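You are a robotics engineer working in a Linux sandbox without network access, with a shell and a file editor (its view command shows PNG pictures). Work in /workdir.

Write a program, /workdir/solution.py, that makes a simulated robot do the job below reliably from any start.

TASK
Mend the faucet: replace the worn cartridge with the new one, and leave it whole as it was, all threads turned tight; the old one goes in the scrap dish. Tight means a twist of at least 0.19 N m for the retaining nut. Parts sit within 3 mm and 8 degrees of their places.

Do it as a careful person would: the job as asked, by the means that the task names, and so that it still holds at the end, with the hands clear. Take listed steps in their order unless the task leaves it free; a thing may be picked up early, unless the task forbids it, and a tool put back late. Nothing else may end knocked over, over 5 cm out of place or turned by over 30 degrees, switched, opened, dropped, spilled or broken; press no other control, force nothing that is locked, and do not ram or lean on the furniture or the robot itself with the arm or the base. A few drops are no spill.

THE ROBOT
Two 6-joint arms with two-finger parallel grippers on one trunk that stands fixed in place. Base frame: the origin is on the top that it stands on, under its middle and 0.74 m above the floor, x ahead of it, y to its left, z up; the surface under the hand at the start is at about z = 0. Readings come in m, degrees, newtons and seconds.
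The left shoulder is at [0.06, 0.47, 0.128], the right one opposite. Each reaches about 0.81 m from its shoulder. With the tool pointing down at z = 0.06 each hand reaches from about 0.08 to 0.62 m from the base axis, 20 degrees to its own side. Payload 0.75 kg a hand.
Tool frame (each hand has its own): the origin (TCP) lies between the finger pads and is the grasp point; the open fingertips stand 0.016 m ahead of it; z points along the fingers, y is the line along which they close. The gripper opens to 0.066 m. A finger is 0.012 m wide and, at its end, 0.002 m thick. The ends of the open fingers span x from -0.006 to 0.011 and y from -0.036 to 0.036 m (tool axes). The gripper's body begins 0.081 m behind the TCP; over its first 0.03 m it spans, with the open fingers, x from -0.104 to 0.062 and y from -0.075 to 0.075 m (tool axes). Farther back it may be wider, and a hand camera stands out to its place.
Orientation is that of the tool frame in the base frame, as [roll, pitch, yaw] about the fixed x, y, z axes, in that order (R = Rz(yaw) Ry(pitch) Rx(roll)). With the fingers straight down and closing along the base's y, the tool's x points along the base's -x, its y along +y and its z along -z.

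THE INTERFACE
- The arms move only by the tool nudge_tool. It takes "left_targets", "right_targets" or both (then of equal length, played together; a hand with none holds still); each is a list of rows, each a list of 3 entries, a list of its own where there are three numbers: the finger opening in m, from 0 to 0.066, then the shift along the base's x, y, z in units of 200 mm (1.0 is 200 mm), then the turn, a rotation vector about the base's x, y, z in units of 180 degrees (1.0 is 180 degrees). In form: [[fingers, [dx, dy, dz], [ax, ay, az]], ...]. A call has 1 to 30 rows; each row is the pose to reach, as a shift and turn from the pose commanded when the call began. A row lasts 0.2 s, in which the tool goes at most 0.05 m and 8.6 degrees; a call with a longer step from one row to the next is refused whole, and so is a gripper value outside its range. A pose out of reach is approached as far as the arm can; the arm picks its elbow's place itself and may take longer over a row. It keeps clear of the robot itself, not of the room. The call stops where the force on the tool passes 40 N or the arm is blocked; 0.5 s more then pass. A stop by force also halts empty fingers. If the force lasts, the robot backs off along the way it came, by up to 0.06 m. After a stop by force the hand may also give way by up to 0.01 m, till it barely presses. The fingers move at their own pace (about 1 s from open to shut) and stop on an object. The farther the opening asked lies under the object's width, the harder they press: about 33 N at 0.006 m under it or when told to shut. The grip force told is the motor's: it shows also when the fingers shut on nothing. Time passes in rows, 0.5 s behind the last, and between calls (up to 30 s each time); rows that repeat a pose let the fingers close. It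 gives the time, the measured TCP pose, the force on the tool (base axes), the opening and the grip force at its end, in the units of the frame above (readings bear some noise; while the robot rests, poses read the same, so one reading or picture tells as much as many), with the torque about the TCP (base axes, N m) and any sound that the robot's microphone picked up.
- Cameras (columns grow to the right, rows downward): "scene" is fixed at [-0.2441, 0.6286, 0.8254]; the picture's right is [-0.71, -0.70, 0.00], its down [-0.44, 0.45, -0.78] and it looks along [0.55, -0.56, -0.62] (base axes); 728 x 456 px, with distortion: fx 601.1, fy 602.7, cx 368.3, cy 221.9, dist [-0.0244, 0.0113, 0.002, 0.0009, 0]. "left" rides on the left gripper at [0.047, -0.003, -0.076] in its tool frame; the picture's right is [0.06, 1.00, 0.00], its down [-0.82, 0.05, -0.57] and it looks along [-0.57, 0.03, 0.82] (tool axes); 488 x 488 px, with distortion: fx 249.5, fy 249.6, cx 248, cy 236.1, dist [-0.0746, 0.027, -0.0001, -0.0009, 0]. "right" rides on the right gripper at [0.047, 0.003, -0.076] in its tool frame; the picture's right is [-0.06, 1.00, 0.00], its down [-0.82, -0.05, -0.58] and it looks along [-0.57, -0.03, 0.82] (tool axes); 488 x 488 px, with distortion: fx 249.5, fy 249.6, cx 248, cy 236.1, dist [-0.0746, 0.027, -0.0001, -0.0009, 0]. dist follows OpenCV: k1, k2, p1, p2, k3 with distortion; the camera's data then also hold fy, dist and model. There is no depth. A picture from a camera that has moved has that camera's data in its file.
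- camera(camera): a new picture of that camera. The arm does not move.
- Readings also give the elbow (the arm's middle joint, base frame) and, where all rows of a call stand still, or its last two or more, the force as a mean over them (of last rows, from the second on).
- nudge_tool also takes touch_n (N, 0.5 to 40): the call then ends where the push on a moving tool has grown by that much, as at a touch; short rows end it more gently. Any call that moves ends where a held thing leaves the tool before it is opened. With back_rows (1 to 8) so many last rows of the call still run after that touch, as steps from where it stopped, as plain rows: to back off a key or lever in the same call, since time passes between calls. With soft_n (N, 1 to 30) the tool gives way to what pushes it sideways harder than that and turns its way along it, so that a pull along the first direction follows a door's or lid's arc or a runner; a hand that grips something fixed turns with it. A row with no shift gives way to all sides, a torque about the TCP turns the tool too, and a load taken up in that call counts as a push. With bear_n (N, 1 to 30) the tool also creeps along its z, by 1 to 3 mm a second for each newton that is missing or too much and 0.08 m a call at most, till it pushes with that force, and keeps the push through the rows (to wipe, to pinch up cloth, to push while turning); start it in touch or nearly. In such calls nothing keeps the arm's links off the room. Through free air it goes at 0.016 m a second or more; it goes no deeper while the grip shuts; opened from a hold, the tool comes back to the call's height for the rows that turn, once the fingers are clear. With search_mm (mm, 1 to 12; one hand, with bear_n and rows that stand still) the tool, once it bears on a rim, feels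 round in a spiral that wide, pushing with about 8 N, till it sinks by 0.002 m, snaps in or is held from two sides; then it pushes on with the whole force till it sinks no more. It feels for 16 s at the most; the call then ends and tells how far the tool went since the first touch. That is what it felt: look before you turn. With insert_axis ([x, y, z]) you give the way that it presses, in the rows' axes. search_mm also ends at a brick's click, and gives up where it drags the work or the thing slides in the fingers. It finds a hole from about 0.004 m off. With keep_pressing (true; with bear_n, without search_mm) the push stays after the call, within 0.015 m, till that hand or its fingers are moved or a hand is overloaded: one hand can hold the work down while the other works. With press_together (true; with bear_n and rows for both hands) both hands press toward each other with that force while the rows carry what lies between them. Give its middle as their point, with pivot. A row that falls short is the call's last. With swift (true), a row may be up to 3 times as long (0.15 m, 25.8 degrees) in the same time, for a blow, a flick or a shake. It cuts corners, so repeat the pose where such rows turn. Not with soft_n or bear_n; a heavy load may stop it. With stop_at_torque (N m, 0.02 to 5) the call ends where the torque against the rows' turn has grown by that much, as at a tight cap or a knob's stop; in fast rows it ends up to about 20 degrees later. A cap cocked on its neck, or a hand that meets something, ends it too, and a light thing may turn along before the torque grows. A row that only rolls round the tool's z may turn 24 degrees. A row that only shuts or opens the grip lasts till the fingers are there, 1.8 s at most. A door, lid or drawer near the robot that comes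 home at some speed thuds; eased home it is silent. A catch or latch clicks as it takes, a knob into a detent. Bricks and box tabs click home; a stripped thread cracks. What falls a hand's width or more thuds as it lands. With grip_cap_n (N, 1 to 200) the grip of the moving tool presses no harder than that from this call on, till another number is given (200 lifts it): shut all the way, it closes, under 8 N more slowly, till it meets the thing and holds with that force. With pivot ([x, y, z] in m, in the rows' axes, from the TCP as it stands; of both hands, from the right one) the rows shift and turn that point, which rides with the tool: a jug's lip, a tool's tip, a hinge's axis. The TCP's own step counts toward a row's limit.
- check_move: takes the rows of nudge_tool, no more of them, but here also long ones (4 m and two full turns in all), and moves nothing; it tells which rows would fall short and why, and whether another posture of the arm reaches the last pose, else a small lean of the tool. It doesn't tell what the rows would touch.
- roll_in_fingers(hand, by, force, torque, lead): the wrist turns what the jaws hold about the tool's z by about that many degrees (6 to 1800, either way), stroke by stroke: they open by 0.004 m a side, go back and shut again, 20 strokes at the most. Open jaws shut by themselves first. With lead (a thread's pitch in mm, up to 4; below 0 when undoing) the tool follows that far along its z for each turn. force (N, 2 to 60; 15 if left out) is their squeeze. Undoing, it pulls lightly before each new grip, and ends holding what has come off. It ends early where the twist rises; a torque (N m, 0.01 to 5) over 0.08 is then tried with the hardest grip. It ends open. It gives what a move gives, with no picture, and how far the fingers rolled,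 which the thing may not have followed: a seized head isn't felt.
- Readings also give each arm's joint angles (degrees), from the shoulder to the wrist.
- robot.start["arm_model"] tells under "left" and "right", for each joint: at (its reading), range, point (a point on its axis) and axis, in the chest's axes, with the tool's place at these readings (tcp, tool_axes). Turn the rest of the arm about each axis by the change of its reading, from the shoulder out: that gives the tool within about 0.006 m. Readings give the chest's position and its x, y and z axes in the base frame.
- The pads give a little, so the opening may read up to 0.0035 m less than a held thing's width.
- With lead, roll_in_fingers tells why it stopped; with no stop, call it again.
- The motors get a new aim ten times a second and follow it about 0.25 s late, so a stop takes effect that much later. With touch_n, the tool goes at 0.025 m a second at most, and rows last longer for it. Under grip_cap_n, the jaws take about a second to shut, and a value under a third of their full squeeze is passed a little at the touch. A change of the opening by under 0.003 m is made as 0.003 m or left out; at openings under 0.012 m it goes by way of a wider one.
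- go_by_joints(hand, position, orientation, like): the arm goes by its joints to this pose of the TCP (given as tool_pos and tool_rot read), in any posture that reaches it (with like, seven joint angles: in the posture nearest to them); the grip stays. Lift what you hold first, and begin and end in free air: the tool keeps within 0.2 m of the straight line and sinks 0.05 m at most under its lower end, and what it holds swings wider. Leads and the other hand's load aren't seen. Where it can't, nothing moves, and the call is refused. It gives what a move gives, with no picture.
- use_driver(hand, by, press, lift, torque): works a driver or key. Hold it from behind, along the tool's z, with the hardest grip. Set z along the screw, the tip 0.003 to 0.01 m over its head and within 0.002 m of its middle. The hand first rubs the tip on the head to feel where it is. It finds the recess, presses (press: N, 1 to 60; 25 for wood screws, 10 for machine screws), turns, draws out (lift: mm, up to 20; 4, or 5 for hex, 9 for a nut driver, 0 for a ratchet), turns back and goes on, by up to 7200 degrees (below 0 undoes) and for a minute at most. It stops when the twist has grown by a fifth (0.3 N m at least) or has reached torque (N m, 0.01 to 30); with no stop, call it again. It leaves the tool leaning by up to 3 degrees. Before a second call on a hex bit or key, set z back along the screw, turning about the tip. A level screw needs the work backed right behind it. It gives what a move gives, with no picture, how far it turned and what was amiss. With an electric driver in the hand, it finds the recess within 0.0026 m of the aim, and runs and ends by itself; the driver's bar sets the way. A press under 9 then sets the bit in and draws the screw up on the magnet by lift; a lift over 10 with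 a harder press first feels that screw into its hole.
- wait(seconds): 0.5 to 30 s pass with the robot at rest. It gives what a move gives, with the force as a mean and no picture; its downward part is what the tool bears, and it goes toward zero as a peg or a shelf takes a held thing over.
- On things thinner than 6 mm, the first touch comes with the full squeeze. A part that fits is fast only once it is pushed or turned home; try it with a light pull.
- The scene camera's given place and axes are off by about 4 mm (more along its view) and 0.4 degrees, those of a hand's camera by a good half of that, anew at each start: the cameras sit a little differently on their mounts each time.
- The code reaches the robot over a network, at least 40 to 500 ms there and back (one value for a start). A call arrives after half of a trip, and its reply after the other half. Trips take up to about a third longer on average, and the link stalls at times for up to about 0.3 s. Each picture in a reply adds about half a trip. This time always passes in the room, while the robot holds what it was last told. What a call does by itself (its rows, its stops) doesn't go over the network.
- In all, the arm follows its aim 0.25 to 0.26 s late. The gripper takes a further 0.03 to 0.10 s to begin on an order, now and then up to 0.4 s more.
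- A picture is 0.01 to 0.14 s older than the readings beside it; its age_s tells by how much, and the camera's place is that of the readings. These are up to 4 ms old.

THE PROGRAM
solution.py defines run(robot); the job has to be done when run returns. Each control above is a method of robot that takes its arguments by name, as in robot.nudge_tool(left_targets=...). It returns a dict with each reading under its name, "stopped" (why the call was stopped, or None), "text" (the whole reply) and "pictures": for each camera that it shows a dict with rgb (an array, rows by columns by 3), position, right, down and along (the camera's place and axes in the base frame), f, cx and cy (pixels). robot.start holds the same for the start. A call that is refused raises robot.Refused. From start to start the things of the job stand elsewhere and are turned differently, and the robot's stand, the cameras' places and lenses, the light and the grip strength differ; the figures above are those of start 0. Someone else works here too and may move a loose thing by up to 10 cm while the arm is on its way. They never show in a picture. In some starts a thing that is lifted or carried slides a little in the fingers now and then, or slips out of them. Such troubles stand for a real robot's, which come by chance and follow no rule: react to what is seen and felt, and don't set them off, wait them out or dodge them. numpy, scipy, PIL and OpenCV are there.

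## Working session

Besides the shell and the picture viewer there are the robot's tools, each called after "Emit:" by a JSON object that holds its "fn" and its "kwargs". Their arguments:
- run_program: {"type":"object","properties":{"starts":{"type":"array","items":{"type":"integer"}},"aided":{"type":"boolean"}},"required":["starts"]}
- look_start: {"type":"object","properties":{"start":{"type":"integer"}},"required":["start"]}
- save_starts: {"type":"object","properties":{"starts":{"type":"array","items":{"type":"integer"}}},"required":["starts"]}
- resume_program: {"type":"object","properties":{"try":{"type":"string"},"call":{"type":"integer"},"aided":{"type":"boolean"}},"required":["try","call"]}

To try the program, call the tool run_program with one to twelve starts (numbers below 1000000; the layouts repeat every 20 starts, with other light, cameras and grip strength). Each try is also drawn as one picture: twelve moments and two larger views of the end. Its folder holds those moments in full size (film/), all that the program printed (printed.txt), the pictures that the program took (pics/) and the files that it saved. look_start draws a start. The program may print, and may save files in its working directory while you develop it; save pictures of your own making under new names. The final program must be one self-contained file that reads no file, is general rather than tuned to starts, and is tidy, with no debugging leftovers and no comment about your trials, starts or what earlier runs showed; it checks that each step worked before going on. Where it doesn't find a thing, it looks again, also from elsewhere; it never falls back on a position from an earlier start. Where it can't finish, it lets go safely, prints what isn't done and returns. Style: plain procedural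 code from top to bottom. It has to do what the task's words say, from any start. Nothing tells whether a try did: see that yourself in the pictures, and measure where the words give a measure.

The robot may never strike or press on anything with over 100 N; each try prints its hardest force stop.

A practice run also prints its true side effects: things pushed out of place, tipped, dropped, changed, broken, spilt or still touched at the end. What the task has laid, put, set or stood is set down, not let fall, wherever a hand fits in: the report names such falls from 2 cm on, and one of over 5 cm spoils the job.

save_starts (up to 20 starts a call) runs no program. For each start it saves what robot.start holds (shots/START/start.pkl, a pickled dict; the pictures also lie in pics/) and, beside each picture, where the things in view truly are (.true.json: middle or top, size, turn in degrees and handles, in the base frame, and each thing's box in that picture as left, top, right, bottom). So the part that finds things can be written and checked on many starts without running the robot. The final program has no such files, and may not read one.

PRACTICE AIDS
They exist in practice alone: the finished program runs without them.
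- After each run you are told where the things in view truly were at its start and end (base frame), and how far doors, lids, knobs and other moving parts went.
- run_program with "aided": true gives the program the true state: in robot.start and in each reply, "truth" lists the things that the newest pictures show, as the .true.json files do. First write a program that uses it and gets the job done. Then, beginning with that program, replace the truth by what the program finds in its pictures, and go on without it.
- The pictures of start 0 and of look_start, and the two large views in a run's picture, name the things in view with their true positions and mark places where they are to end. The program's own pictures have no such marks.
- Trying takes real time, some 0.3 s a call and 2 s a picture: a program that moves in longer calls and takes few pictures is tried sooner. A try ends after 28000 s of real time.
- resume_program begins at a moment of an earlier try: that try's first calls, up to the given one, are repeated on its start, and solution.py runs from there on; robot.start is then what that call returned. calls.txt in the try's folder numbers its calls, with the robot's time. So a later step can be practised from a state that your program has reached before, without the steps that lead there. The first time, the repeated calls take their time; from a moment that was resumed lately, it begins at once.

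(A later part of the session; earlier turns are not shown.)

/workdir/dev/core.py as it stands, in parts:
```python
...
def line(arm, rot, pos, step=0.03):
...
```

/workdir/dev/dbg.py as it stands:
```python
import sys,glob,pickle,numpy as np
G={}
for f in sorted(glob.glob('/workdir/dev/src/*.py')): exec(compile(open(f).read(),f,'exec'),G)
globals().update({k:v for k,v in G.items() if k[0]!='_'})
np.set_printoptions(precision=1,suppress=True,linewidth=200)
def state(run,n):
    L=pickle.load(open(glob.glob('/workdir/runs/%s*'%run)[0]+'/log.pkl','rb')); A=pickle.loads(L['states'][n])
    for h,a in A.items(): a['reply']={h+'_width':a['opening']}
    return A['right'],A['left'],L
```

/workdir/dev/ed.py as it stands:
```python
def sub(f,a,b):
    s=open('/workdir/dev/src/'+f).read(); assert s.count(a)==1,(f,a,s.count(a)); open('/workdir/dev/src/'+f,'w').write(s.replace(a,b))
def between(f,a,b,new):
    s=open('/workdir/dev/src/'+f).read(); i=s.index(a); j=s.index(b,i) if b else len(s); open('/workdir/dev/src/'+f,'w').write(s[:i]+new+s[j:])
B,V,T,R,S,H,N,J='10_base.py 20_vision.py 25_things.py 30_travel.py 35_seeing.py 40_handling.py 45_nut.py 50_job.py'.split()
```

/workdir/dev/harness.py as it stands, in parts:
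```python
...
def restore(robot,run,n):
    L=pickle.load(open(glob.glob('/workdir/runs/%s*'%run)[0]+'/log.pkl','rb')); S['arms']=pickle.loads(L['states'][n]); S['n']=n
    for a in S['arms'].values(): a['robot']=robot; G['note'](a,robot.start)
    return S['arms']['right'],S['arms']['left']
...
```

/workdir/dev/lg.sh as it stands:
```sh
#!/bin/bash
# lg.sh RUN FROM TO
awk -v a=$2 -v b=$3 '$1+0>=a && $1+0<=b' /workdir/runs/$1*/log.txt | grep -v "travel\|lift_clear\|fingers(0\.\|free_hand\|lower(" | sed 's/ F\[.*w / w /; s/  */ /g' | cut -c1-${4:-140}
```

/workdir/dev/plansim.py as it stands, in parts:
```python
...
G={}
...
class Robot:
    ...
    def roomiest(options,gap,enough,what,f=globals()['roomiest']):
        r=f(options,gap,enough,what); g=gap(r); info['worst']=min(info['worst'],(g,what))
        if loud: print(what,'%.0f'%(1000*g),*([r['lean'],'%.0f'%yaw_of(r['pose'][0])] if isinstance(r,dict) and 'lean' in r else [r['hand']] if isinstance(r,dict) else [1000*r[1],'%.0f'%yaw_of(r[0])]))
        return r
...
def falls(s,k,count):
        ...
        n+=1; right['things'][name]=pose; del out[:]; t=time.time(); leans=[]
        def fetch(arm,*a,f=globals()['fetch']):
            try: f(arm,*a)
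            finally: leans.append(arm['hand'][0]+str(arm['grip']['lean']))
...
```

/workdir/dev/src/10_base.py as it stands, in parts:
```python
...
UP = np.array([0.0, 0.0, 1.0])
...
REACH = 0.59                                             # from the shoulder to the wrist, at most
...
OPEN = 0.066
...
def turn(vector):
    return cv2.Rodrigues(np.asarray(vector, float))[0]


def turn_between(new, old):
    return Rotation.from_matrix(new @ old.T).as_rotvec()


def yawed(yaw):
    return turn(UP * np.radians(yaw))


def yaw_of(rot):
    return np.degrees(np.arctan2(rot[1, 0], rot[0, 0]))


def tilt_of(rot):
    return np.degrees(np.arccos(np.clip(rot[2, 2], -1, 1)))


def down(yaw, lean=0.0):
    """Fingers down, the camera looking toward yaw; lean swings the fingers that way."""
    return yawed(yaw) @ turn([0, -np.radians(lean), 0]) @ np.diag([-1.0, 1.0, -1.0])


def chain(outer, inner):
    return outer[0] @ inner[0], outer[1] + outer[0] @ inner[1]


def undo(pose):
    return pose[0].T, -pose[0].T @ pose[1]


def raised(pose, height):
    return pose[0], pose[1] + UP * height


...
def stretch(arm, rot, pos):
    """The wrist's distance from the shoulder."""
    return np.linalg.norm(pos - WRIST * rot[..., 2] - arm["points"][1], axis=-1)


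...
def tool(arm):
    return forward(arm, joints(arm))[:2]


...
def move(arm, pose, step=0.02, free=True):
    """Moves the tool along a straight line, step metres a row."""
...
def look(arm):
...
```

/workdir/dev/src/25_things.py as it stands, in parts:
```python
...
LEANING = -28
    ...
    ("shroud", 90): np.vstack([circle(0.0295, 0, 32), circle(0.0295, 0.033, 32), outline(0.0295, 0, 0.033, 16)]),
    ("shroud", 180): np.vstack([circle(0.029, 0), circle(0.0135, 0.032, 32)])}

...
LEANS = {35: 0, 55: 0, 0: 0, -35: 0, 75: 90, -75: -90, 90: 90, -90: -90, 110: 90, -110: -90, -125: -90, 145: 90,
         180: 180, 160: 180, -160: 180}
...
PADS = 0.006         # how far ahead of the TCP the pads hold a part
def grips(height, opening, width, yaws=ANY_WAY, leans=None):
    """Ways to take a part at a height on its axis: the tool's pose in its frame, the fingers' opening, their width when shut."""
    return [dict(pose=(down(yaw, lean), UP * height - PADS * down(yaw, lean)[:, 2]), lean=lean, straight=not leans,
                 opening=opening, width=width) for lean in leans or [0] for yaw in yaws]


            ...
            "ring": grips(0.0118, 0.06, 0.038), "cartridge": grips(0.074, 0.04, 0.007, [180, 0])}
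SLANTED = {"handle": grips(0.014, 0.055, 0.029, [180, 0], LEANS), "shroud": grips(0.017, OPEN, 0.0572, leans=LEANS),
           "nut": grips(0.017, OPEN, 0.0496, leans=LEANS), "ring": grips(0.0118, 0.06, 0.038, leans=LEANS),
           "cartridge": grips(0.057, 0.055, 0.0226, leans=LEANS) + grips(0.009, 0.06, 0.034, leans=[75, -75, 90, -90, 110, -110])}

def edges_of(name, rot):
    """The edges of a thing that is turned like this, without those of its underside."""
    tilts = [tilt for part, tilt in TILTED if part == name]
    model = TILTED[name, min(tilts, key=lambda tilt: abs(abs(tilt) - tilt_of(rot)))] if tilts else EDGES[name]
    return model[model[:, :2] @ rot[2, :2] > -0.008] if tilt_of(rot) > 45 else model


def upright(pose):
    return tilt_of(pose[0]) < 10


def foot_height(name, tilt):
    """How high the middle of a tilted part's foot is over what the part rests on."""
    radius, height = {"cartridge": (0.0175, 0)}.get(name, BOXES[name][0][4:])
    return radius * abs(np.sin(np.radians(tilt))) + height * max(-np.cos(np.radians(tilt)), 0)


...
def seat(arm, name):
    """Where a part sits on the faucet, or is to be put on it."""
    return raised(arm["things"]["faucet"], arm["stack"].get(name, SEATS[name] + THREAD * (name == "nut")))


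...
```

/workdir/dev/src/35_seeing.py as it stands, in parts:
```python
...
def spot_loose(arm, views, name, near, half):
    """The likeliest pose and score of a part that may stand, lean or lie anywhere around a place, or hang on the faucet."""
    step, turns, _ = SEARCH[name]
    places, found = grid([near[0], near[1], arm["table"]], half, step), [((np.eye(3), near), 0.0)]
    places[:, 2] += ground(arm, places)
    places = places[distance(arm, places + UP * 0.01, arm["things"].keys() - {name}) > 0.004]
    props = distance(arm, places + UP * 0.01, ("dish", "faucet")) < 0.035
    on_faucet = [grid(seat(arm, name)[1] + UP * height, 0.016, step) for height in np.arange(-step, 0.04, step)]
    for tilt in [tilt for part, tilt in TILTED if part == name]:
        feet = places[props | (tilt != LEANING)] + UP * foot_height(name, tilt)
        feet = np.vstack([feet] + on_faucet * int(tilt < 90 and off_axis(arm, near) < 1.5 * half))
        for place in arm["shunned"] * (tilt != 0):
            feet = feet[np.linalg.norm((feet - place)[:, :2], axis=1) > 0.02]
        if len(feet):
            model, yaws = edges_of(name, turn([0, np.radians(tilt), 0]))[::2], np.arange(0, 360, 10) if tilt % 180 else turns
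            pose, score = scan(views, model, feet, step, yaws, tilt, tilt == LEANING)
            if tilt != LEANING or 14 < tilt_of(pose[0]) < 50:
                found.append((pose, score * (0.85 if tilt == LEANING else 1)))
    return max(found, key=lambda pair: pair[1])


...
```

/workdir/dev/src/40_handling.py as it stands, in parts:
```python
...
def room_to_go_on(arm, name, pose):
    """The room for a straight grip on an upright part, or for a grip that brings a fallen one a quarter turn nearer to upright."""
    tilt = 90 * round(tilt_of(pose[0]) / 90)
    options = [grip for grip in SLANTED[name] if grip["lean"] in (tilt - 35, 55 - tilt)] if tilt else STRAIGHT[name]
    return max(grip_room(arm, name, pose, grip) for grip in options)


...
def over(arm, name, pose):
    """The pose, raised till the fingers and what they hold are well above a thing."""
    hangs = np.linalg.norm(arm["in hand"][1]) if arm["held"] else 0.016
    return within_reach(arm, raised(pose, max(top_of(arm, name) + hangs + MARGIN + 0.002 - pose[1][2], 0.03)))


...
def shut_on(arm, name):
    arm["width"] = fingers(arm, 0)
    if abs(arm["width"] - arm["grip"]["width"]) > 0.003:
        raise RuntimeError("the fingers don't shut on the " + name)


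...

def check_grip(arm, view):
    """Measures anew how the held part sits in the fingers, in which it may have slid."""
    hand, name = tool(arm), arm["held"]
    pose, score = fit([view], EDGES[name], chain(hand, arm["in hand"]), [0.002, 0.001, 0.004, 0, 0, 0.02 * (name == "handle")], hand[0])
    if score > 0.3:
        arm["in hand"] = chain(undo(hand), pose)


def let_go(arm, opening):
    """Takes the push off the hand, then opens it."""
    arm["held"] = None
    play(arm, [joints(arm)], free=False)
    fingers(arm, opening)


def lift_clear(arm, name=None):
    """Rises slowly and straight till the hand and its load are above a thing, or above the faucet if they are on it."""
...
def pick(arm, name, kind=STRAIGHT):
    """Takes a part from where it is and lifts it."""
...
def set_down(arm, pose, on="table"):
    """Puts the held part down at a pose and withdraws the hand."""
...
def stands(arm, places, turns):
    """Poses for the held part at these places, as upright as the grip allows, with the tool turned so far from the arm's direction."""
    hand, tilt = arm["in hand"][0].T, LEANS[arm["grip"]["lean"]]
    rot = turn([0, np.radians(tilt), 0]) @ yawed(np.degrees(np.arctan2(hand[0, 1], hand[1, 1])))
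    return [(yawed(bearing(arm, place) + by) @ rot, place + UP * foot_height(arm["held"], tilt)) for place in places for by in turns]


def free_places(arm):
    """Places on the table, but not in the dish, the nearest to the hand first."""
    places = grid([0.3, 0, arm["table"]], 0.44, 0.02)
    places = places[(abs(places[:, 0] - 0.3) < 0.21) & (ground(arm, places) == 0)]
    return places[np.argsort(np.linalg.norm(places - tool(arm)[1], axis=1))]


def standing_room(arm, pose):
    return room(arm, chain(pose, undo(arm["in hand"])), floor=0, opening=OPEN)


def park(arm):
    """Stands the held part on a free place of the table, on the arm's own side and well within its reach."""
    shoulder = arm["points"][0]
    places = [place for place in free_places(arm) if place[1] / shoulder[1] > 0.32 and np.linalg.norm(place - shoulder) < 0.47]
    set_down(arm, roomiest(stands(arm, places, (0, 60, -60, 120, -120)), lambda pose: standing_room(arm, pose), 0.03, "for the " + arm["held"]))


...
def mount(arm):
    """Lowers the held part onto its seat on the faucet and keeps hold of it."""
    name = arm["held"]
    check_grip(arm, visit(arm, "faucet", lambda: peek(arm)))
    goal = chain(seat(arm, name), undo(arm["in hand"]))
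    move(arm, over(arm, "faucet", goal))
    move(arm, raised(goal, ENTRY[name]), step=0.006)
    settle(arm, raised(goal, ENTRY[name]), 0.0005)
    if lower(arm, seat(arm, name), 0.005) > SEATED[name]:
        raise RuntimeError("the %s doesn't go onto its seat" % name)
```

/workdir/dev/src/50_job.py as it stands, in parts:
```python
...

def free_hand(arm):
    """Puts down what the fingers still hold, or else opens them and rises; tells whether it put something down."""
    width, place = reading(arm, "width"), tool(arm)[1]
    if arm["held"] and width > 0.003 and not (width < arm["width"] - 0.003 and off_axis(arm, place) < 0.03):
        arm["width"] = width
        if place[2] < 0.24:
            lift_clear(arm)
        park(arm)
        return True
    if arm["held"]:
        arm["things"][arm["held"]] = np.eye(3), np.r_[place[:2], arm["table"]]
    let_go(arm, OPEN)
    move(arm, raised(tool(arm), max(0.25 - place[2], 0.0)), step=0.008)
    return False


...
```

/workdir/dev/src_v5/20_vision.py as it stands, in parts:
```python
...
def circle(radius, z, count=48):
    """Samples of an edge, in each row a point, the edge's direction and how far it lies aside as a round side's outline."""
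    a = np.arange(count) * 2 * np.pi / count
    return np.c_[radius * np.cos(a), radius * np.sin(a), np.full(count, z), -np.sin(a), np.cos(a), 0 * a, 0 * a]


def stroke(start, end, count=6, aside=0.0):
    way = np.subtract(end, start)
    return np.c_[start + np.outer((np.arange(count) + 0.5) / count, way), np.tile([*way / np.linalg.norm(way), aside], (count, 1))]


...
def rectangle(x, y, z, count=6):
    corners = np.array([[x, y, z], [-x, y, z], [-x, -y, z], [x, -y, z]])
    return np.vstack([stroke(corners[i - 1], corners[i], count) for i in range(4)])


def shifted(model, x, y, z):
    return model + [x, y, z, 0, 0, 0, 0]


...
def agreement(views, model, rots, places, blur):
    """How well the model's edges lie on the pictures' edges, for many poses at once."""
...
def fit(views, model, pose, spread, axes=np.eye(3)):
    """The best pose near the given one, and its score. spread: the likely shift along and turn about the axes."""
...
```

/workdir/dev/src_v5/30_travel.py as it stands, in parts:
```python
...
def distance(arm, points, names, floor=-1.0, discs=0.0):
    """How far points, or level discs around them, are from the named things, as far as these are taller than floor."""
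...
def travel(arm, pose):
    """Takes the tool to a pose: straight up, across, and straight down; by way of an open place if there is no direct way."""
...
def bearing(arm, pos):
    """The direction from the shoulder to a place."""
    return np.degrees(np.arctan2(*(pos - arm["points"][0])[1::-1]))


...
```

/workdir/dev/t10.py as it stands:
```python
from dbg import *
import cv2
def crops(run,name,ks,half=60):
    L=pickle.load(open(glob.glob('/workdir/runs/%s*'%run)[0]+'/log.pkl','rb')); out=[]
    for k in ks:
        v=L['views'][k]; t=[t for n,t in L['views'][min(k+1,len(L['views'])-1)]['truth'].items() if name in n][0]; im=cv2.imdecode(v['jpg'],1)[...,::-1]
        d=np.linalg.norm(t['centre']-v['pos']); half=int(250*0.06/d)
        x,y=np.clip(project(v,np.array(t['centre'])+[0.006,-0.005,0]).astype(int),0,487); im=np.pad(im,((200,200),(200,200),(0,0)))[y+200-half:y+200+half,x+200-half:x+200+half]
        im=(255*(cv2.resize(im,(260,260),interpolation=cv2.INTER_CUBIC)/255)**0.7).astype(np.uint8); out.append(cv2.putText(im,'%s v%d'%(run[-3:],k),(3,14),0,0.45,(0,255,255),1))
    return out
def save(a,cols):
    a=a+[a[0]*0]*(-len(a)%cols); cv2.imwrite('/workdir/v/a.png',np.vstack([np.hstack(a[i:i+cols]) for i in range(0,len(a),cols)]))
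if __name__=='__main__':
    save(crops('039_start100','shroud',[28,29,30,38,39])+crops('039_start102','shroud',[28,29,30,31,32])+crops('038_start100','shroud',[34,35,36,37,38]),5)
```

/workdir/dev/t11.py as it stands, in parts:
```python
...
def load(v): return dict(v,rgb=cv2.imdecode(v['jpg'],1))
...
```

```bash
cd /workdir; dev/lg.sh 049_start156 586 640 170 | head -40 | grep -v "fit#"; grep "T faucet handle" runs/049_start156/log.txt | tail -2; echo; N=$(grep "!!" runs/049_start154/log.txt | sed -n 4p | awk '{print $1}'); dev/lg.sh 049_start154 $((N-2)) 900 150 | grep -v "scan#\|fit#\|settle\|pick(" | head -70
```

```text
 586 SIGHT handle 2 False 0.35
 586 !! Mishap: the handle isn't between the fingers.
 590 search(handle) right
 598 scan#111 v[110, 111, 112] 57 0.49 [ 99.5 -202. -0.7] y14.9 t[0. 0.] 12.5s
 598 scan#112 v[110, 111, 112] 57 0.35 [ 187.5 -197.5 11.2] y-138.3 t[15.6 18. ] 2.9s
 598 search(handle) right
 618 scan#113 v[114, 121, 120] 57 0.05 [ 6.5 -586.9 -0.7] y-156.9 t[0. 0.] 1.6s
 618 scan#114 v[120, 121, 114] 57 0.15 [ 56. -264.7 -0.7] y100.5 t[0. 0.] 2.0s
 618 scan#115 v[120, 121, 119] 57 0.18 [ 30.6 -119.5 -0.7] y148.1 t[0. 0.] 2.0s
 618 scan#116 v[119, 120, 118] 57 0.24 [ 60. -76.1 -0.7] y-15.3 t[0. 0.] 1.5s
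 618 scan#117 v[119, 120, 118] 57 0.19 [ 3.4 184.2 -0.7] y118.0 t[0. 0.] 1.3s
 618 scan#118 v[114, 121, 115] 57 0.15 [ 191.9 -446.2 -0.7] y-84.8 t[0. 0.] 0.5s
 618 scan#119 v[114, 121, 115] 57 0.23 [ 213.9 -280.7 -0.7] y-172.8 t[0. 0.] 0.9s
 618 scan#120 v[114, 121, 115] 57 0.29 [ 224.3 -270.7 13.1] y96.3 t[ 10.4 -20.3] 0.2s
 618 scan#121 v[120, 121, 118] 57 0.26 [192.1 -90.8 180.3] y-140.4 t[0. 0.] 1.7s
 618 scan#122 v[120, 121, 118] 57 0.28 [ 197.5 -182.4 5.2] y-133.6 t[28. 15.5] 1.1s
 618 scan#123 v[119, 118, 120] 57 0.27 [217.1 32.9 -0.7] y-143.4 t[0. 0.] 1.8s
 618 scan#124 v[119, 118, 120] 57 0.31 [209.2 39.8 2.2] y15.2 t[-28. 4.7] 1.1s
 618 scan#125 v[119, 118, 120] 57 0.21 [133.5 153.5 -0.7] y88.0 t[0. 0.] 1.2s
 618 scan#126 v[119, 118, 120] 57 0.29 [210.1 49. -6.4] y17.0 t[-28. 1.6] 0.2s
 618 scan#127 v[114, 115, 116] 57 0.21 [ 275.8 -500.4 -0.7] y-92.1 t[0. 0.] 1.5s
 618 scan#128 v[114, 115, 116] 57 0.30 [ 267.4 -431.6 10.6] y-77.0 t[ 2.1 24.4] 0.2s
 618 scan#129 v[114, 121, 115] 57 0.38 [ 251.7 -296.9 3.3] y-163.7 t[0. 0.] 1.0s
 618 scan#130 v[114, 121, 115] 57 0.40 [ 257.1 -308.2 8.2] y-82.1 t[-12. 28.1] 0.7s
 618 scan#131 v[115, 121, 116] 57 0.24 [ 347.8 -251.8 -0.7] y98.6 t[0. 0.] 1.3s
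 618 scan#132 v[115, 121, 116] 57 0.26 [ 323.1 -254.8 9.5] y26.6 t[-19.6 -15.1] 0.4s
 618 scan#133 v[120, 118, 119] 57 0.29 [268.8 27.9 29.8] y-77.5 t[0. 0.] 1.6s
 618 scan#134 v[120, 118, 119] 57 0.29 [277.4 29.4 33.8] y44.9 t[-25.5 -10.1] 1.4s
 618 scan#135 v[119, 118, 120] 57 0.26 [277.4 83.8 -0.7] y44.3 t[0. 0.] 2.0s
 618 scan#136 v[119, 118, 120] 57 0.25 [268.6 72.2 7. ] y29.4 t[-27.2 -12.2] 0.6s
 618 scan#137 v[114, 115, 116] 57 0.21 [ 441.6 -568.2 -0.7] y-72.1 t[0. 0.] 1.9s
 618 scan#138 v[114, 115, 116] 57 0.15 [ 380.8 -428.8 7.4] y-87.0 t[ 4.2 27.8] 0.3s
 618 scan#139 v[115, 114, 116] 57 0.23 [ 380.1 -340.2 -0.7] y86.1 t[0. 0.] 1.6s
 618 scan#140 v[115, 114, 116] 57 0.24 [ 384.1 -347.6 4.7] y-55.5 t[-13.8 18.1] 0.2s
 618 scan#141 v[116, 115, 121] 57 0.25 [ 431.7 -255.5 -0.7] y-162.6 t[0. 0.] 0.8s
 618 scan#142 v[116, 115, 121] 57 0.27 [ 383.3 -258.3 12.5] y-109.0 t[27. 28.8] 0.3s
 618 scan#143 v[117, 116, 115] 57 0.27 [408.6 -85.7 -0.7] y85.5 t[0. 0.] 0.7s
 618 scan#144 v[117, 116, 115] 57 0.36 [393.5 -37. 3.9] y105.0 t[ 23.2 -24. ] 0.3s
 618 scan#145 v[117, 119, 118] 57 0.24 [382.1 177.2 -0.7] y81.3 t[0. 0.] 0.9s

 532 T faucet handle [0.154, -0.204, 0.014] -139.0 173 [-0.011, 0.038]
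 534 STOP injected slip of the handle
 534 !! Mishap: the handle slipped in the fingers.
 537 search(handle) right
 545 put_on(handle) right
 549 SIGHT handle 1 True 0.68
 552 SIGHT handle 2 True 0.54
 555 fingers(0) -> 0.0307 [ 133.8 -226.9 25.3] y40.7 t[-0.2 -0.8] w 30.7
 557 H faucet handle below TCP 11.5 tilt 173 z 0.019 w 30.7 
 557 mount() right
 558 H faucet handle below TCP 13.8 tilt 176 z 0.194 w 30.7 SLID
 559 H faucet handle below TCP 10.8 tilt 172 z 0.202 w 30.7 SLID
 561 SIGHT faucet ['shroud'] 1 True 0.54
 562 H faucet handle below TCP 13.3 tilt 174 z 0.198 w 30.7 SLID
 569 ENTRY handle v107 true off [5.2 0.1] est [1. 0.4] inhand [ 2.8 -0.2 20.2] dyaw -1.0 tilt 174 z 181.0 est 195.6
 570 H faucet handle below TCP 15.9 tilt 180 z 0.178 w 30.7 SLID
 571 H faucet handle below TCP 36.9 tilt 136 z 0.128 w 30.7 SLID
 572 H faucet handle below TCP 37.3 tilt 134 z 0.123 w 30.7 SLID
 572 !! Mishap: the handle doesn't go onto its seat.
 573 park() right
 573 set_down([ 100. -160. 4.1] y82.9 t[0. 0.]) right
 575 T faucet handle [0.083, -0.102, 0.014] 64.0 173 [-0.011, 0.039]
 575 STOP stopped in row 7 (right hand): the held thing left the tool; the commanded pose is now the measured one
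 575 HEARD thud
 575 !! Mishap: the handle slipped in the fingers.
 578 search(handle) right
 598 put_on(handle) right
 601 SIGHT handle 1 False 0.38
 601 search(handle) right
 610 search(handle) right
 633 SIGHT handle 1 False 0.41
 633 search(handle) right
 656 SIGHT handle 1 False 0.40
 656 !! Mishap: the handle isn't found.
 659 search(handle) right
 668 search(handle) right
 691 search(handle) left
 713 put_on(handle) right
 716 SIGHT handle 1 True 0.45
 719 SIGHT handle 2 False 0.44
 719 !! Mishap: the handle isn't between the fingers.
 723 search(handle) right
 734 search(handle) right
 754 put_on(handle) right
 757 SIGHT handle 1 False 0.44
 757 search(handle) right
 765 search(handle) right
 788 SIGHT handle 1 False 0.40
 788 search(handle) right
 808 !! Mishap: there is no room to take the handle.
 811 search(handle) right
 831 put_on(handle) right
 834 SIGHT handle 1 True 0.48
 837 SIGHT handle 2 True 0.47
 838 fingers(0) -> 0.0309 [104.7 -73.9 23. ] y-96.5 t[ 0. -0.2] w 30.9
 840 H faucet handle below TCP 8.7 tilt 173 z 0.017 w 30.9 
 840 mount() right
 843 SIGHT faucet ['shroud'] 1 True 0.73
 851 ENTRY handle v216 true off [5.8 1.3] est [0.7 1.3] inhand [-3. -0.7 20.5] dyaw 163.0 tilt 173 z 182.0 est 192.8
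 853 H faucet handle below TCP 12.5 tilt 178 z 0.178 w 30.8 SLID
 853 !! Mishap: the handle doesn't go onto its seat.
 853 !! Stopped, because the tries with the handle keep failing. Not done: put the handle on.
 854 H faucet handle below TCP 12.5 tilt 178 z 0.178 w 30.8 
 858 park() right
 858 set_down([ 140. -180. 4.1] y11.8 t[0. 0.]) right
 860 H faucet handle below TCP 8.8 tilt 173 z 0.023 w 30.9 SLID
 861 H faucet handle below TCP -0.3 tilt 153 z -0.003 w 30.8 SLID
 862 H faucet handle below TCP -2.3 tilt 148 z -0.009 w 30.8 SLID
 863 H faucet handle below TCP -3.7 tilt 144 z -0.013 w 30.8 SLID
 866 T faucet handle [0.164, -0.178, 0.031] 171.0 145 [-0.012, 0.074]
```

```bash
cd /workdir/dev; cat > t18.py <<'E'
from dbg import *
import cv2
cv2.setNumThreads(1)
def probe(v):
    view=dict(v,rgb=cv2.imdecode(v['jpg'],1)); hand,name=v['tool'],v['held']
    rot,pos=chain(hand,v['inhand']); pads=(hand[1]+PADS*hand[0][:,2]-pos)@rot
    model=shifted(edges_of(name,rot),*-pads); out=[]
    for swing in np.radians([0,15,-15,30,-30,45,-45,60,-60]):
        p,s=fit([view],model,(turn(hand[0][:,1]*swing)@rot,pos+rot@pads),[0.002,0.001,0.004,0,0.1*(swing!=0),0.02*(name=='handle')],hand[0])
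        out.append((s,np.degrees(turn_between(p[0],rot)@hand[0][:,1]),1000*(p[1]-pos-rot@pads)@hand[0]))
    return out
for r in sorted(sum([glob.glob('/workdir/runs/%s*'%x) for x in sys.argv[1:]],[])):
    L=pickle.load(open(r+'/log.pkl','rb')); V=L['views']; line=[]
    for k,v in enumerate(V):
        if not v['held']: continue
        t=[t for n,t in v['truth'].items() if v['held'] in n]; t=min(t,key=lambda t:np.linalg.norm(t['centre']-v['tool'][1]))
        o=probe(v); b=max(o[1:],key=lambda x:x[0])
        if t['tilt']>4 or b[0]>o[0][0]+0.06 or o[0][0]<0.35: line.append('  v%d %s true %d: s0 %.2f best %.2f at %.0f %s'%(k,v['held'],t['tilt'],o[0][0],b[0],b[1],b[2]))
    print(r[-12:]); print('\n'.join(line),flush=True)
E
export OMP_NUM_THREADS=1; (python t18.py 041_start141 041_start143 049_start156 049_start154 > /tmp/a.txt &  python t18.py 048 > /tmp/b.txt; wait); cat /tmp/a.txt /tmp/b.txt
```

```text
041_start141
  v47 cartridge true 1: s0 0.53 best 0.60 at -13 [6.8 0.8 4.5]
  v48 cartridge true 0: s0 0.54 best 0.63 at -14 [6.3 0.  6.3]
  v53 ring true 1: s0 0.96 best 1.08 at 12 [-0.3 -0.   3.5]
  v54 ring true 0: s0 0.83 best 0.92 at -60 [4.9 0.2 3.3]
041_start143

049_start154
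  v106 handle true 174: s0 0.52 best 0.71 at -54 [ -2.6  -0.2 -10. ]
  v107 handle true 174: s0 0.55 best 0.75 at -53 [-4.3 -1.4 -9.7]
  v215 handle true 173: s0 0.48 best 0.51 at 5 [ 0.1 -0.7  0.2]
  v216 handle true 173: s0 0.42 best 0.53 at 50 [-4.  -2.7 -5.7]
049_start156
  v67 cartridge true 1: s0 0.60 best 0.68 at -14 [ 7.5 -0.5  2.8]
  v73 ring true 179: s0 1.04 best 1.04 at 0 [-1.2 -0.2  0.9]
  v74 ring true 179: s0 0.93 best 0.95 at 1 [ 0.2  0.3 -0.6]
  v105 handle true 34: s0 0.32 best 1.17 at 33 [2.5 0.8 2.8]
  v106 handle true 32: s0 0.38 best 1.16 at 34 [2.1 0.5 3. ]
048_start147

048_start149
  v48 cartridge true 0: s0 0.52 best 0.61 at -12 [6.  0.1 3.6]
048_start150
  v48 cartridge true 0: s0 0.52 best 0.63 at -13 [ 7.8 -1.1  1. ]
048_start151
  v39 cartridge true 1: s0 0.18 best 0.33 at -18 [-1.6  0.3 13.8]
  v47 cartridge true 1: s0 0.47 best 0.56 at -13 [6.  0.7 5.3]
  v48 cartridge true 1: s0 0.47 best 0.62 at -13 [ 7.8 -1.3  3. ]
048_start152
  v47 cartridge true 0: s0 0.43 best 0.59 at -15 [7.5 0.3 0.5]
  v48 cartridge true 0: s0 0.45 best 0.59 at -15 [ 7.8 -0.4  1.1]
  v53 cartridge true 0: s0 0.53 best 0.60 at -14 [ 7.8 -0.3  2.8]
  v58 ring true 1: s0 0.94 best 1.07 at 13 [-1.7  0.2  3.8]
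  v59 ring true 0: s0 0.90 best 0.96 at -54 [5.9 0.3 6.7]
048_start153
  v72 handle true 0: s0 1.12 best 1.21 at -1 [0.4 0.5 0.1]
```

```bash
cd /workdir/dev; python - <<'E'
from t10 import *
L=pickle.load(open('/workdir/runs/049_start158/log.pkl','rb')); print([(k,v['n']) for k,v in enumerate(L['views'])][20:32])
save(crops('049_start154','handle',[100,101,102,103,104,105,107])+crops('049_start158','handle',[24,25,26]),5)
E
grep "T faucet handle\|T scrap" ../runs/049_start158/log.txt | head -5
```

```text
[(20, 46), (21, 49), (22, 53), (23, 60), (24, 63), (25, 65), (26, 67), (27, 68), (28, 71), (29, 73), (30, 75), (31, 78)]
  54         T faucet handle [0.148, -0.384, 0.045] 168.0 80 [-0.005, 0.095]
  88      T faucet handle [0.149, -0.383, 0.045] 173.0 82 [-0.005, 0.094]
 115         T faucet handle [0.151, -0.383, 0.044] 170.0 85 [-0.005, 0.093]
 116         T faucet handle [0.169, -0.395, 0.035] 159.0 90 [-0.007, 0.076]
 116         T scrap dish [0.226, -0.36, 0.014] -89.0 0 [0.0, 0.028]
```

View /workdir/v/a.png

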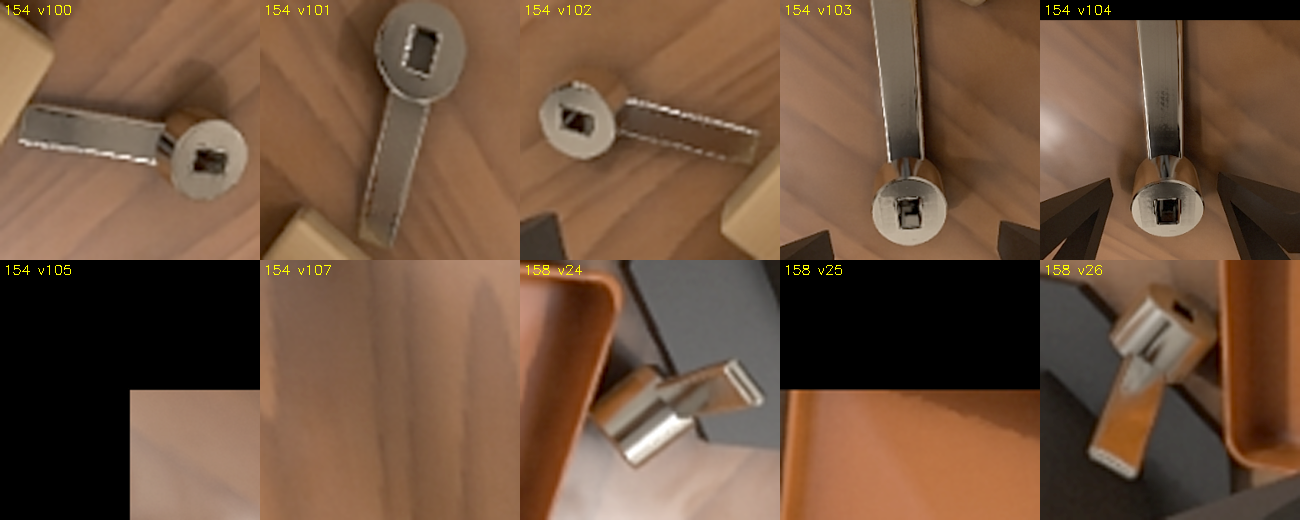

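```bash
cd /workdir/dev; cat > t19.py <<'E'
from dbg import *
import cv2
L=pickle.load(open('/workdir/runs/049_start154/log.pkl','rb')); V=[dict(L['views'][k],rgb=cv2.imdecode(L['views'][k]['jpg'],1)) for k in (100,101,102,103,104)]
right=pickle.loads(L['states'][545])['right']; p=right['things']['handle']; print(p[1]*1000,yaw_of(p[0]),right['table'])
def model(r,a,b,w,z0,z1,x1): return np.vstack([circle(r,0),rectangle(a,b,0,4),stroke([x1,w,z1],[x1,-w,z1])]+[stroke([-0.02,y,z0],[x1,y,z1],14) for y in (w,-w)])
x=np.array([0.015,0.0057,0.0037,0.008,0.022,0.031,-0.0725])
pose=(yawed(yaw_of(p[0])+180)@turn([0,np.radians(173),0]),np.r_[p[1][:2],right['table']+0.0295])
for it in range(4):
    pose,s=fit(V,model(*x),pose,[0.002,0.002,0.002,0.02,0.02,0.05]); print('%.2f'%s,pose[1]*1000,tilt_of(pose[0]),x*1000)
    for i in range(7):
        c=[x+np.eye(7)[i]*d for d in np.arange(-0.003,0.0031,0.0002)]
        x=max(c,key=lambda y:agreement(V,model(*y),pose[0],pose[1][None],0.7)[0])
print([round(float(agreement([v],model(*x),pose[0],pose[1][None],0.7)[0]),2) for v in V])
E
python t19.py
```

```text
[ 136.9 -228.1    4.1] -140.75049907287905 0.004134282993074427
1.14 [ 135.9 -225.1   33.4] 173.93939794388413 [ 15.    5.7   3.7   8.   22.   31.  -72.5]
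1.24 [ 135.7 -225.3   33. ] 173.25332570325784 [ 15.2   6.7   4.5   8.   20.2  30.6 -71.7]
1.24 [ 135.7 -225.4   33. ] 173.13646753234974 [ 15.2   6.7   4.5   8.   20.4  30.6 -71.7]
1.25 [ 135.6 -225.5   32.9] 172.9140315923866 [ 15.2   6.9   4.5   8.   20.4  30.8 -71.7]
[1.31, 0.95, 1.2, 1.46, 1.31]
```

```bash
cd /workdir/dev; cp -r src src_v6; cat > e5.py <<'E'
from ed import *
sub(T,'''    ("shroud", 180): np.vstack([circle(0.029, 0), circle(0.0135, 0.032, 32)])}''','''    ("shroud", 180): np.vstack([circle(0.029, 0), circle(0.0135, 0.032, 32)]),
    ("handle", 173): np.vstack([circle(0.0152, 0), rectangle(0.0068, 0.0045, 0, 4), stroke([-0.072, 0.008, 0.0307], [-0.072, -0.008, 0.0307])]
                               + [stroke([-0.02, y, 0.0204], [-0.072, y, 0.0307], 14) for y in (0.008, -0.008)])}''')
between(T,'SLANTED = {','def edges_of','''SLANTED = {"handle": grips(0.014, 0.055, 0.029, [180, 0], [35, 55, 0, -35, 180, 160, -160])
           + grips(0.012, 0.055, 0.029, [0], [-125]) + grips(0.012, 0.055, 0.029, [180], [145]),
           "shroud": grips(0.017, OPEN, 0.0572, leans=LEANS), "nut": grips(0.017, OPEN, 0.0496, leans=LEANS),
           "ring": grips(0.0118, 0.06, 0.038, leans=LEANS),
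           "cartridge": grips(0.057, 0.055, 0.0226, leans=LEANS) + grips(0.009, 0.06, 0.034, leans=[75, -75, 90, -90, 110, -110])}


''')
sub(S,'''    props = distance(arm, places + UP * 0.01, ("dish", "faucet")) < 0.035
''','''    may_lean = (distance(arm, places + UP * 0.01, ("dish", "faucet")) < 0.035) | (name == "handle")
''')
sub(S,'places[props | (tilt != LEANING)]','places[may_lean | (tilt != LEANING)]')
between(H,'def check_grip','def let_go','''def check_grip(arm, view):
    """Measures anew how the held part sits in the fingers, in which it may have slid or swung round the pads."""
    hand, name, found = tool(arm), arm["held"], []
    rot, pos = chain(hand, arm["in hand"])
    pads = (hand[1] + PADS * hand[0][:, 2] - pos) @ rot
    for swing in np.radians(np.arange(-60, 61, 15)):
        swung = turn(hand[0][:, 1] * swing) @ rot
        spread = [0.002, 0.001, 0.004, 0, 0.1 * bool(swing), 0.02 * (name == "handle")]
        pose, score = fit([view], shifted(edges_of(name, swung), *-pads), (swung, pos + rot @ pads), spread, hand[0])
        found.append((chain(pose, (np.eye(3), -pads)), score - 0.35 * bool(swing)))
    pose, score = max(found, key=lambda pair: pair[1])
    if score > 0.3:
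        arm["in hand"] = chain(undo(hand), pose)


''')
between(H,'''    hand, tilt = arm["in hand"][0].T''','def free_places','''    hand, tilt = arm["in hand"][0].T, LEANS[arm["grip"]["lean"]]
    rot = yawed(np.degrees(np.arctan2(hand[0, 1], hand[1, 1])))
    x, _, z = turn([0, np.radians(tilt), 0]) @ rot @ hand[:, 2]
    lean = np.degrees(np.arctan2(x, -z))
    tilt += lean - np.clip(lean, -40, 60)
    rot = turn([0, np.radians(tilt), 0]) @ rot
    return [(yawed(bearing(arm, place) + by) @ rot, place + UP * foot_height(arm["held"], tilt)) for place in places for by in turns]


''')
sub(H,'''    shoulder = arm["points"][0]
    places = [place''','''    check_grip(arm, look(arm))
    shoulder = arm["points"][0]
    places = [place''')
sub(H,'''    goal = chain(seat(arm, name), undo(arm["in hand"]))
    move(arm, over(arm, "faucet", goal))
''','''    goal = chain(seat(arm, name), undo(arm["in hand"]))
    if tilt_of(goal[0]) < 170:
        raise RuntimeError("the %s has swung in the fingers" % name)
    move(arm, over(arm, "faucet", goal))
''')
between(J,'def fetch','def free_hand','''def next_place(arm, right, turns):
    """A pose for the held part on the table, from which the right hand can go on with it."""
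    def gap(pose):
        theirs = chain(undo(arm["from right"]), pose)
        if stretch(right, down(0), theirs[1] + UP * 0.08) > REACH - 0.02 or standing_room(arm, pose) < 0.003:
            return -1.0
        return min(standing_room(arm, pose), room_to_go_on(dict(right, held=None), arm["held"], theirs))

    return roomiest(stands(arm, free_places(arm), turns), gap, 0.03, "to put the %s down" % arm["held"])


def turn_over(arm, right, turns):
    """Stands a handle that lay on its head on its lever's tip and draws the hub down, so that it swings between the pads."""
    lean, lever = arm["grip"]["lean"], 0.075
    grip = grips(0.012, 0.055, 0.029, [180 * (lean > 0)], [lean - LEANS[lean]])[0]
    swung = {"grip": grip, "in hand": undo(grip["pose"]), "width": 0.028}
    pose = next_place({**arm, **swung}, right, turns)
    rot, pos = chain(pose, grip["pose"])
    arc = [(rot, pos + pose[0] @ [lever * (np.cos(a) - 1), 0, lever * np.sin(a) - 0.015]) for a in np.radians(np.linspace(75, 10, 6))]
    travel(arm, raised(arc[0], 0.04))
    arm.update(swung)
    for point in arc:
        move(arm, point, step=0.004, free=False)
    return pose


def fetch(arm, name, right):
    """A hand takes a part and puts it down, more upright if it has fallen, where the right hand can go on with it."""
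    fallen = not upright(arm["things"][name])
    pick(arm, name, SLANTED)
    turns = (0, 25, -25, 60, -60) + (120, -120, 180) * fallen
    on_its_head = name == "handle" and abs(LEANS[arm["grip"]["lean"]]) == 90
    set_down(arm, turn_over(arm, right, turns) if on_its_head else next_place(arm, right, turns))
    if fallen and upright(arm["things"][name]):
        arm["things"][name] = spot_loose(arm, [look(arm)], name, arm["things"][name][1], 0.012)[0]


''')
E
PYTHONPATH=. python e5.py; export OMP_NUM_THREADS=1; python plansim.py one 4 0 | tail -2; grep -n "search(handle)" ../runs/049_start154/log.txt | head -1; cat > ../solution.py <<'E'
import sys; sys.path.insert(0,'/workdir/dev')
import harness as H, numpy as np
from harness import G
def run(robot):
    right,left=H.restore(robot,'049_start154',537)
    def job(spy):
        for a in (right,left): a['robot']=spy
        G['search'](right,'handle',False)
        G['attempt'](G['put_on'],'handle',right,left)
    H.run(robot,job)
E
```

```text
['The faucet is mended.']
{'faucet': (array([176.,  14.]), -162), 'dish': (array([ 282., -329.]), -91), 'cartridge': (array([253., 204.]), -69), 'card': (array([515.,  -4.]), -88)}
467: 537  search(handle) right
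```

Emit:
{"fn": "resume_program", "kwargs": {"try": "049_start154", "call": 537, "aided": true}}

```text
start 154: the program ran to its end; ended at 1503 s after 247 calls; force stops 0; side effects: none; picture: runs/050_start154/film.png
truly, at the start (base frame, m): faucet body middle [0.232, -0.071, 0.065], turned -74.0 degrees; new cartridge middle [0.355, 0.231, 0.042], turned -110.0 degrees; chrome shroud middle [0.246, -0.119, 0.143], turned -74.0 degrees; faucet handle middle [0.238, -0.091, 0.189], turned -74.0 degrees; worn cartridge middle [0.246, -0.119, 0.147], turned -74.0 degrees; scrap dish top [0.4, -0.312, 0.004], turned -73.0 degrees; scrap dish middle [0.4, -0.312, 0.014], turned -73.0 degrees
truly, at the end (base frame, m): faucet body middle [0.232, -0.071, 0.065], turned -74.0 degrees; new cartridge middle [0.246, -0.119, 0.147], turned -74.0 degrees; chrome shroud middle [0.246, -0.119, 0.143], turned -73.0 degrees; retaining nut middle [0.246, -0.119, 0.14], turned 162.0 degrees; faucet handle middle [0.132, -0.257, 0.014], turned 136.0 degrees; worn cartridge middle [0.401, -0.319, 0.046], turned -157.0 degrees; scrap dish top [0.403, -0.321, 0.004], turned -75.0 degrees; scrap dish middle [0.403, -0.321, 0.014], turned -75.0 degrees; faucet leaflet middle [0.617, -0.009, 0.133], turned -91.0 degrees
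Mishap: the fingers don't shut on the handle.
Mishap: the fingers don't shut on the handle.
Mishap: the fingers don't shut on the handle.
Mishap: there is no room to take the handle.
Mishap: there is no room to take the handle.
Mishap: there is no room to take the handle.
Mishap: there is no room to take the handle.
FAILED RuntimeError('the tries with the handle keep failing')
calls 784 real 709 s
```

```bash
cd /workdir; dev/lg.sh 050_start154 537 640 160 | grep -v "scan#.* 0\.[0-4]" | head -90
```

```text
 537 search(handle, False) right
 545 scan#0 v[1, 2, 3] 57 0.64 [ 136. -227.9 4.1] y-141.7 t[0. 0.] 7.6s
 545 scan#1 v[1, 2, 3] 57 0.73 [ 127.7 -232.1 11.9] y-139.1 t[22. 16.7] 5.7s
 545 scan#2 v[1, 2, 3] 49 1.21 [ 134.8 -225.5 33.9] y-140.6 t[5.4 4.4] 4.5s
 545 fetch(handle) right
 545 pick(handle) right
 549 fit#3 v[4] 98 1.50 [ 135.7 -225. 33.9] y-139.8 t[5.3 4.5] d [0.9 0.5 0. ] 0.8
 549 SIGHT handle 1 True 1.50
 552 fit#4 v[4, 5] 98 1.22 [ 136.2 -225.6 33.1] y-139.1 t[5.3 4.6] d [ 0.5 -0.6 -0.7] 0.8
 552 SIGHT handle 2 True 1.22
 554 settle([ 137. -224.9 25.2] y40.9 t[5.3 4.6]) -> [ 136.9 -224.1 25.8] y40.8 t[5.1 4.2] w 54.6
 555 fingers(0) -> 0.0307 [ 137.3 -224.2 25.6] y41.0 t[5.2 4.2] w 30.7
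 556 fit#5 v[6] 98 1.31 [ 135.9 -225.4 33.1] y-140.6 t[5.4 4.4] d [-0.3 0.1 0. ] -1.5
 557 set_down([ 120. -240. 32.1] y133.8 t[-0. 0.]) right
 567 fetch(handle) right
 567 pick(handle) right
 569 fit#6 v[7] 98 1.22 [ 117.1 -236.6 32.1] y134.2 t[-0. 0.] d [-2.7 2.1 0. ] 0.4
 569 SIGHT handle 1 True 1.22
 572 fit#7 v[7, 8] 98 1.06 [ 115.7 -237.3 32.4] y135.1 t[-0. 0.] d [-1.5 -0.7 0.3] 0.9
 572 SIGHT handle 2 True 1.06
 573 settle([ 113.2 -234.9 25.3] y-44.9 t[ 23.3 -23.2]) -> [ 113.9 -235.1 25.3] y-44.5 t[ 22.8 -23.5] w 54.7
 574 T faucet handle [0.132, -0.257, 0.014] 136.0 173 [-0.011, 0.039]
 574 fingers(0) -> 0.0248 [ 114.2 -235.1 26.7] y-44.4 t[ 23. -23.6] w 24.8
 574 !! Mishap: the fingers don't shut on the handle.
 578 search(handle) right
 586 scan#8 v[10, 11, 12] 57 0.55 [ 112.7 -231.9 4.1] y136.9 t[0. 0.] 7.4s
 586 scan#9 v[10, 11, 12] 57 0.68 [ 99.8 -228.6 12.1] y131.2 t[29.6 -8.8] 5.7s
 586 scan#10 v[10, 11, 12] 49 1.00 [ 113.8 -235.2 33.9] y134.9 t[ 4.9 -4.9] 4.5s
 586 fetch(handle) right
 586 pick(handle) right
 589 fit#11 v[13] 98 1.29 [ 114.1 -235.4 33.9] y135.1 t[ 4.9 -4.9] d [ 0.3 -0.2 0. ] 0.1
 589 SIGHT handle 1 True 1.29
 592 fit#12 v[13, 14] 98 1.22 [ 114. -235.5 32.8] y135.1 t[ 4.9 -4.9] d [-0.1 -0.2 -1.1] 0.0
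 592 SIGHT handle 2 True 1.22
 596 settle([ 112.2 -233.7 25.3] y-44.9 t[ 27.1 -27.1]) -> [ 112.7 -233.5 26.2] y-44.8 t[ 27.3 -27.2] w 55.0
 597 fingers(0) -> 0.0248 [ 112.7 -233.2 26. ] y-44.7 t[ 27.4 -27.1] w 24.8
 597 !! Mishap: the fingers don't shut on the handle.
 601 search(handle) right
 609 scan#13 v[16, 17, 18] 57 0.55 [ 113.2 -232. 4.1] y136.9 t[0. 0.] 7.5s
 609 scan#14 v[16, 17, 18] 57 0.71 [ 106.9 -230.4 14.4] y132.4 t[23.1 -9.3] 5.7s
 609 scan#15 v[16, 17, 18] 49 1.07 [ 114.6 -234.6 33.9] y134.6 t[ 4.9 -5. ] 4.6s
 609 fetch(handle) right
 609 pick(handle) right
 612 fit#16 v[19] 98 1.36 [ 114.6 -235.3 33.9] y135.0 t[ 4.9 -4.9] d [-0. -0.7 0. ] 0.4
 612 SIGHT handle 1 True 1.36
 615 fit#17 v[19, 20] 98 1.22 [ 114.2 -235.1 32.6] y135.2 t[ 5. -4.9] d [-0.5 0.1 -1.3] 0.2
 615 SIGHT handle 2 True 1.22
 619 settle([ 112.3 -233.4 25.1] y-44.8 t[ 27.2 -27. ]) -> [ 112. -233.1 26.4] y-44.7 t[ 26.9 -27.3] w 55.0
 620 fingers(0) -> 0.0248 [ 112.3 -233.5 26.9] y-44.5 t[ 26.9 -27.4] w 24.8
 620 !! Mishap: the fingers don't shut on the handle.
 624 search(handle) right
```

```bash
cd /workdir/dev; sed -i 's/0\.055, 0\.029, /0.055, 0.028, /g' src/25_things.py src/50_job.py; cat > e6.py <<'E'
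from ed import *
sub(H,'arm["grip"]["width"]) > 0.003:','arm["grip"]["width"]) > 0.004:')
sub(J,'"width": 0.028}','"width": 0.025}')
E
PYTHONPATH=. python e6.py; grep -n "0.028, \[" src/*.py | cut -c1-120
```

```text
src/25_things.py:80:STRAIGHT = {"handle": grips(0.014, 0.055, 0.028, [180, 0]), "shroud": grips(0.017, OPEN, 0.0572), "n
src/25_things.py:82:SLANTED = {"handle": grips(0.014, 0.055, 0.028, [180, 0], [35, 55, 0, -35, 180, 160, -160])
src/25_things.py:83:           + grips(0.012, 0.055, 0.028, [0], [-125]) + grips(0.012, 0.055, 0.028, [180], [145]),
src/50_job.py:58:    grip = grips(0.012, 0.055, 0.028, [180 * (lean > 0)], [lean - LEANS[lean]])[0]
```

Emit:
{"fn": "resume_program", "kwargs": {"try": "049_start154", "call": 537, "aided": true}}

```text
start 154: the program ran to its end; ended at 1106 s after 114 calls; force stops 0; side effects: none; picture: runs/051_start154/film.png
truly, at the start (base frame, m): faucet body middle [0.232, -0.071, 0.065], turned -74.0 degrees; new cartridge middle [0.355, 0.231, 0.042], turned -110.0 degrees; chrome shroud middle [0.246, -0.119, 0.143], turned -74.0 degrees; faucet handle middle [0.238, -0.091, 0.189], turned -74.0 degrees; worn cartridge middle [0.246, -0.119, 0.147], turned -74.0 degrees; scrap dish top [0.4, -0.312, 0.004], turned -73.0 degrees; scrap dish middle [0.4, -0.312, 0.014], turned -73.0 degrees
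truly, at the end (base frame, m): faucet body middle [0.232, -0.071, 0.065], turned -74.0 degrees; new cartridge middle [0.246, -0.119, 0.147], turned -74.0 degrees; chrome shroud middle [0.246, -0.119, 0.143], turned -73.0 degrees; faucet handle middle [0.238, -0.091, 0.189], turned -74.0 degrees; worn cartridge middle [0.401, -0.319, 0.046], turned -157.0 degrees; scrap dish top [0.403, -0.321, 0.004], turned -75.0 degrees; scrap dish middle [0.403, -0.321, 0.014], turned -75.0 degrees; faucet leaflet middle [0.617, -0.009, 0.133], turned -91.0 degrees
calls 651 real 108 s
```

```bash
cd /workdir; dev/lg.sh 051_start154 556 700 160 | grep -v "scan#.* 0\.[0-4]" | grep -v "fit#" | head -70
```

```text
 556 set_down([ 120. -240. 32.1] y134.0 t[-0. 0.]) right
 566 fetch(handle) right
 566 pick(handle) right
 568 SIGHT handle 1 True 1.23
 571 SIGHT handle 2 True 0.99
 573 settle([ 112.8 -236.5 26.1] y-44.4 t[ 23.5 -23. ]) -> [ 113.1 -235.9 24.8] y-44.7 t[ 23.4 -22.8] w 54.7
 574 T faucet handle [0.127, -0.261, 0.014] 125.0 173 [-0.011, 0.039]
 574 fingers(0) -> 0.0305 [ 112.9 -236.5 25. ] y-44.7 t[ 23.4 -23. ] w 30.5
 580 H faucet handle below TCP 37.1 tilt 99 z -0.002 w 30.5 
 581 H faucet handle below TCP 33.6 tilt 83 z -0.007 w 29.3 SLID
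 582 H faucet handle below TCP 29.4 tilt 71 z -0.011 w 24.8 SLID
 583 H faucet handle below TCP 24.5 tilt 55 z -0.019 w 24.8 SLID
 584 H faucet handle below TCP 18.4 tilt 41 z -0.025 w 24.8 SLID
 585 H faucet handle below TCP 14.4 tilt 33 z -0.028 w 25.0 SLID
 585 set_down([400. -60. 4.1] y-69.6 t[0. 0.]) right
 592 T faucet handle [0.382, -0.031, 0.01] -70.0 30 [-0.029, 0.049]
 594 fetch(handle) right
 594 pick(handle) right
 597 SIGHT handle 1 True 0.89
 600 SIGHT handle 2 True 0.79
 605 settle([398.8 -55.4 20. ] y-68.4 t[ 1.2 10.6]) -> [400.3 -56.7 24.2] y-68.1 t[ 1.3 10.8] w 56.0
 606 T faucet handle [0.384, -0.027, 0.01] -72.0 29 [-0.029, 0.05]
 606 fingers(0) -> 0.0264 [398. -51.1 23.2] y-68.0 t[ 1.2 11.6] w 26.4
 608 MISS 19.3
 608 set_down([400. -60. 4.1] y-70.3 t[0. 0.]) right
 609 MISS 12.3
 610 H faucet handle below TCP 3.4 tilt 5 z 0.052 w 26.2 
 617 T faucet handle [0.386, -0.039, 0.019] -70.0 0 [0.0, 0.039]
 619 put_on(handle) right
 619 pick(handle) right
 621 SIGHT handle 1 True 1.23
 624 SIGHT handle 2 True 1.01
 626 settle([402.6 -70.2 25.9] y-72.6 t[0. 0.]) -> [403.1 -69.9 26. ] y-72.6 t[-0.2 -0.2] w 55.2
 627 fingers(0) -> 0.0288 [403.4 -68.8 28.4] y-72.6 t[-0.2 -0.1] w 28.8
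 629 H faucet handle below TCP 9.5 tilt 1 z 0.025 w 28.8 
 629 mount() right
 632 SIGHT faucet ['shroud'] 1 True 1.11
 637 settle([ 251.9 -121.4 220. ] y-77.0 t[-0.2 -0. ], 0.0005) -> [ 252.3 -121.4 219.9] y-77.1 t[-0. 0.3] w 28.8
 638 ENTRY handle v19 true off [ 0.1 -1.2] est [-0.1 -0.5] inhand [ 0.7 1. 23.3] dyaw 0.0 tilt 0 z 193.0 est 193.8
 642 H faucet handle below TCP 7.2 tilt 0 z 0.17 w 28.8 SLID
 643 snap_on() right
 647 HEARD snap
 651 SIGHT faucet ['handle'] 1 True 1.21
 651 END
 651 F faucet body [0.232, -0.071, 0.065] -74.0 0 [0.0, 0.129]
 651 F new cartridge [0.246, -0.119, 0.147] -74.0 0 [0.105, 0.189]
 651 F pressure ring [0.246, -0.12, 0.149] 50.0 0 [0.145, 0.153]
 651 F chrome shroud [0.246, -0.119, 0.143] -73.0 0 [0.126, 0.16]
 651 F retaining nut [0.246, -0.119, 0.14] 162.0 0 [0.123, 0.156]
 651 F faucet handle [0.238, -0.091, 0.189] -74.0 0 [0.169, 0.208]
 651 F worn cartridge [0.401, -0.319, 0.046] -157.0 0 [0.004, 0.088]
 651 F scrap dish [0.403, -0.321, 0.014] -75.0 0 [0.0, 0.028]
 651 F faucet leaflet [0.617, -0.009, 0.133] -91.0 0 [0.0, 0.265]
```

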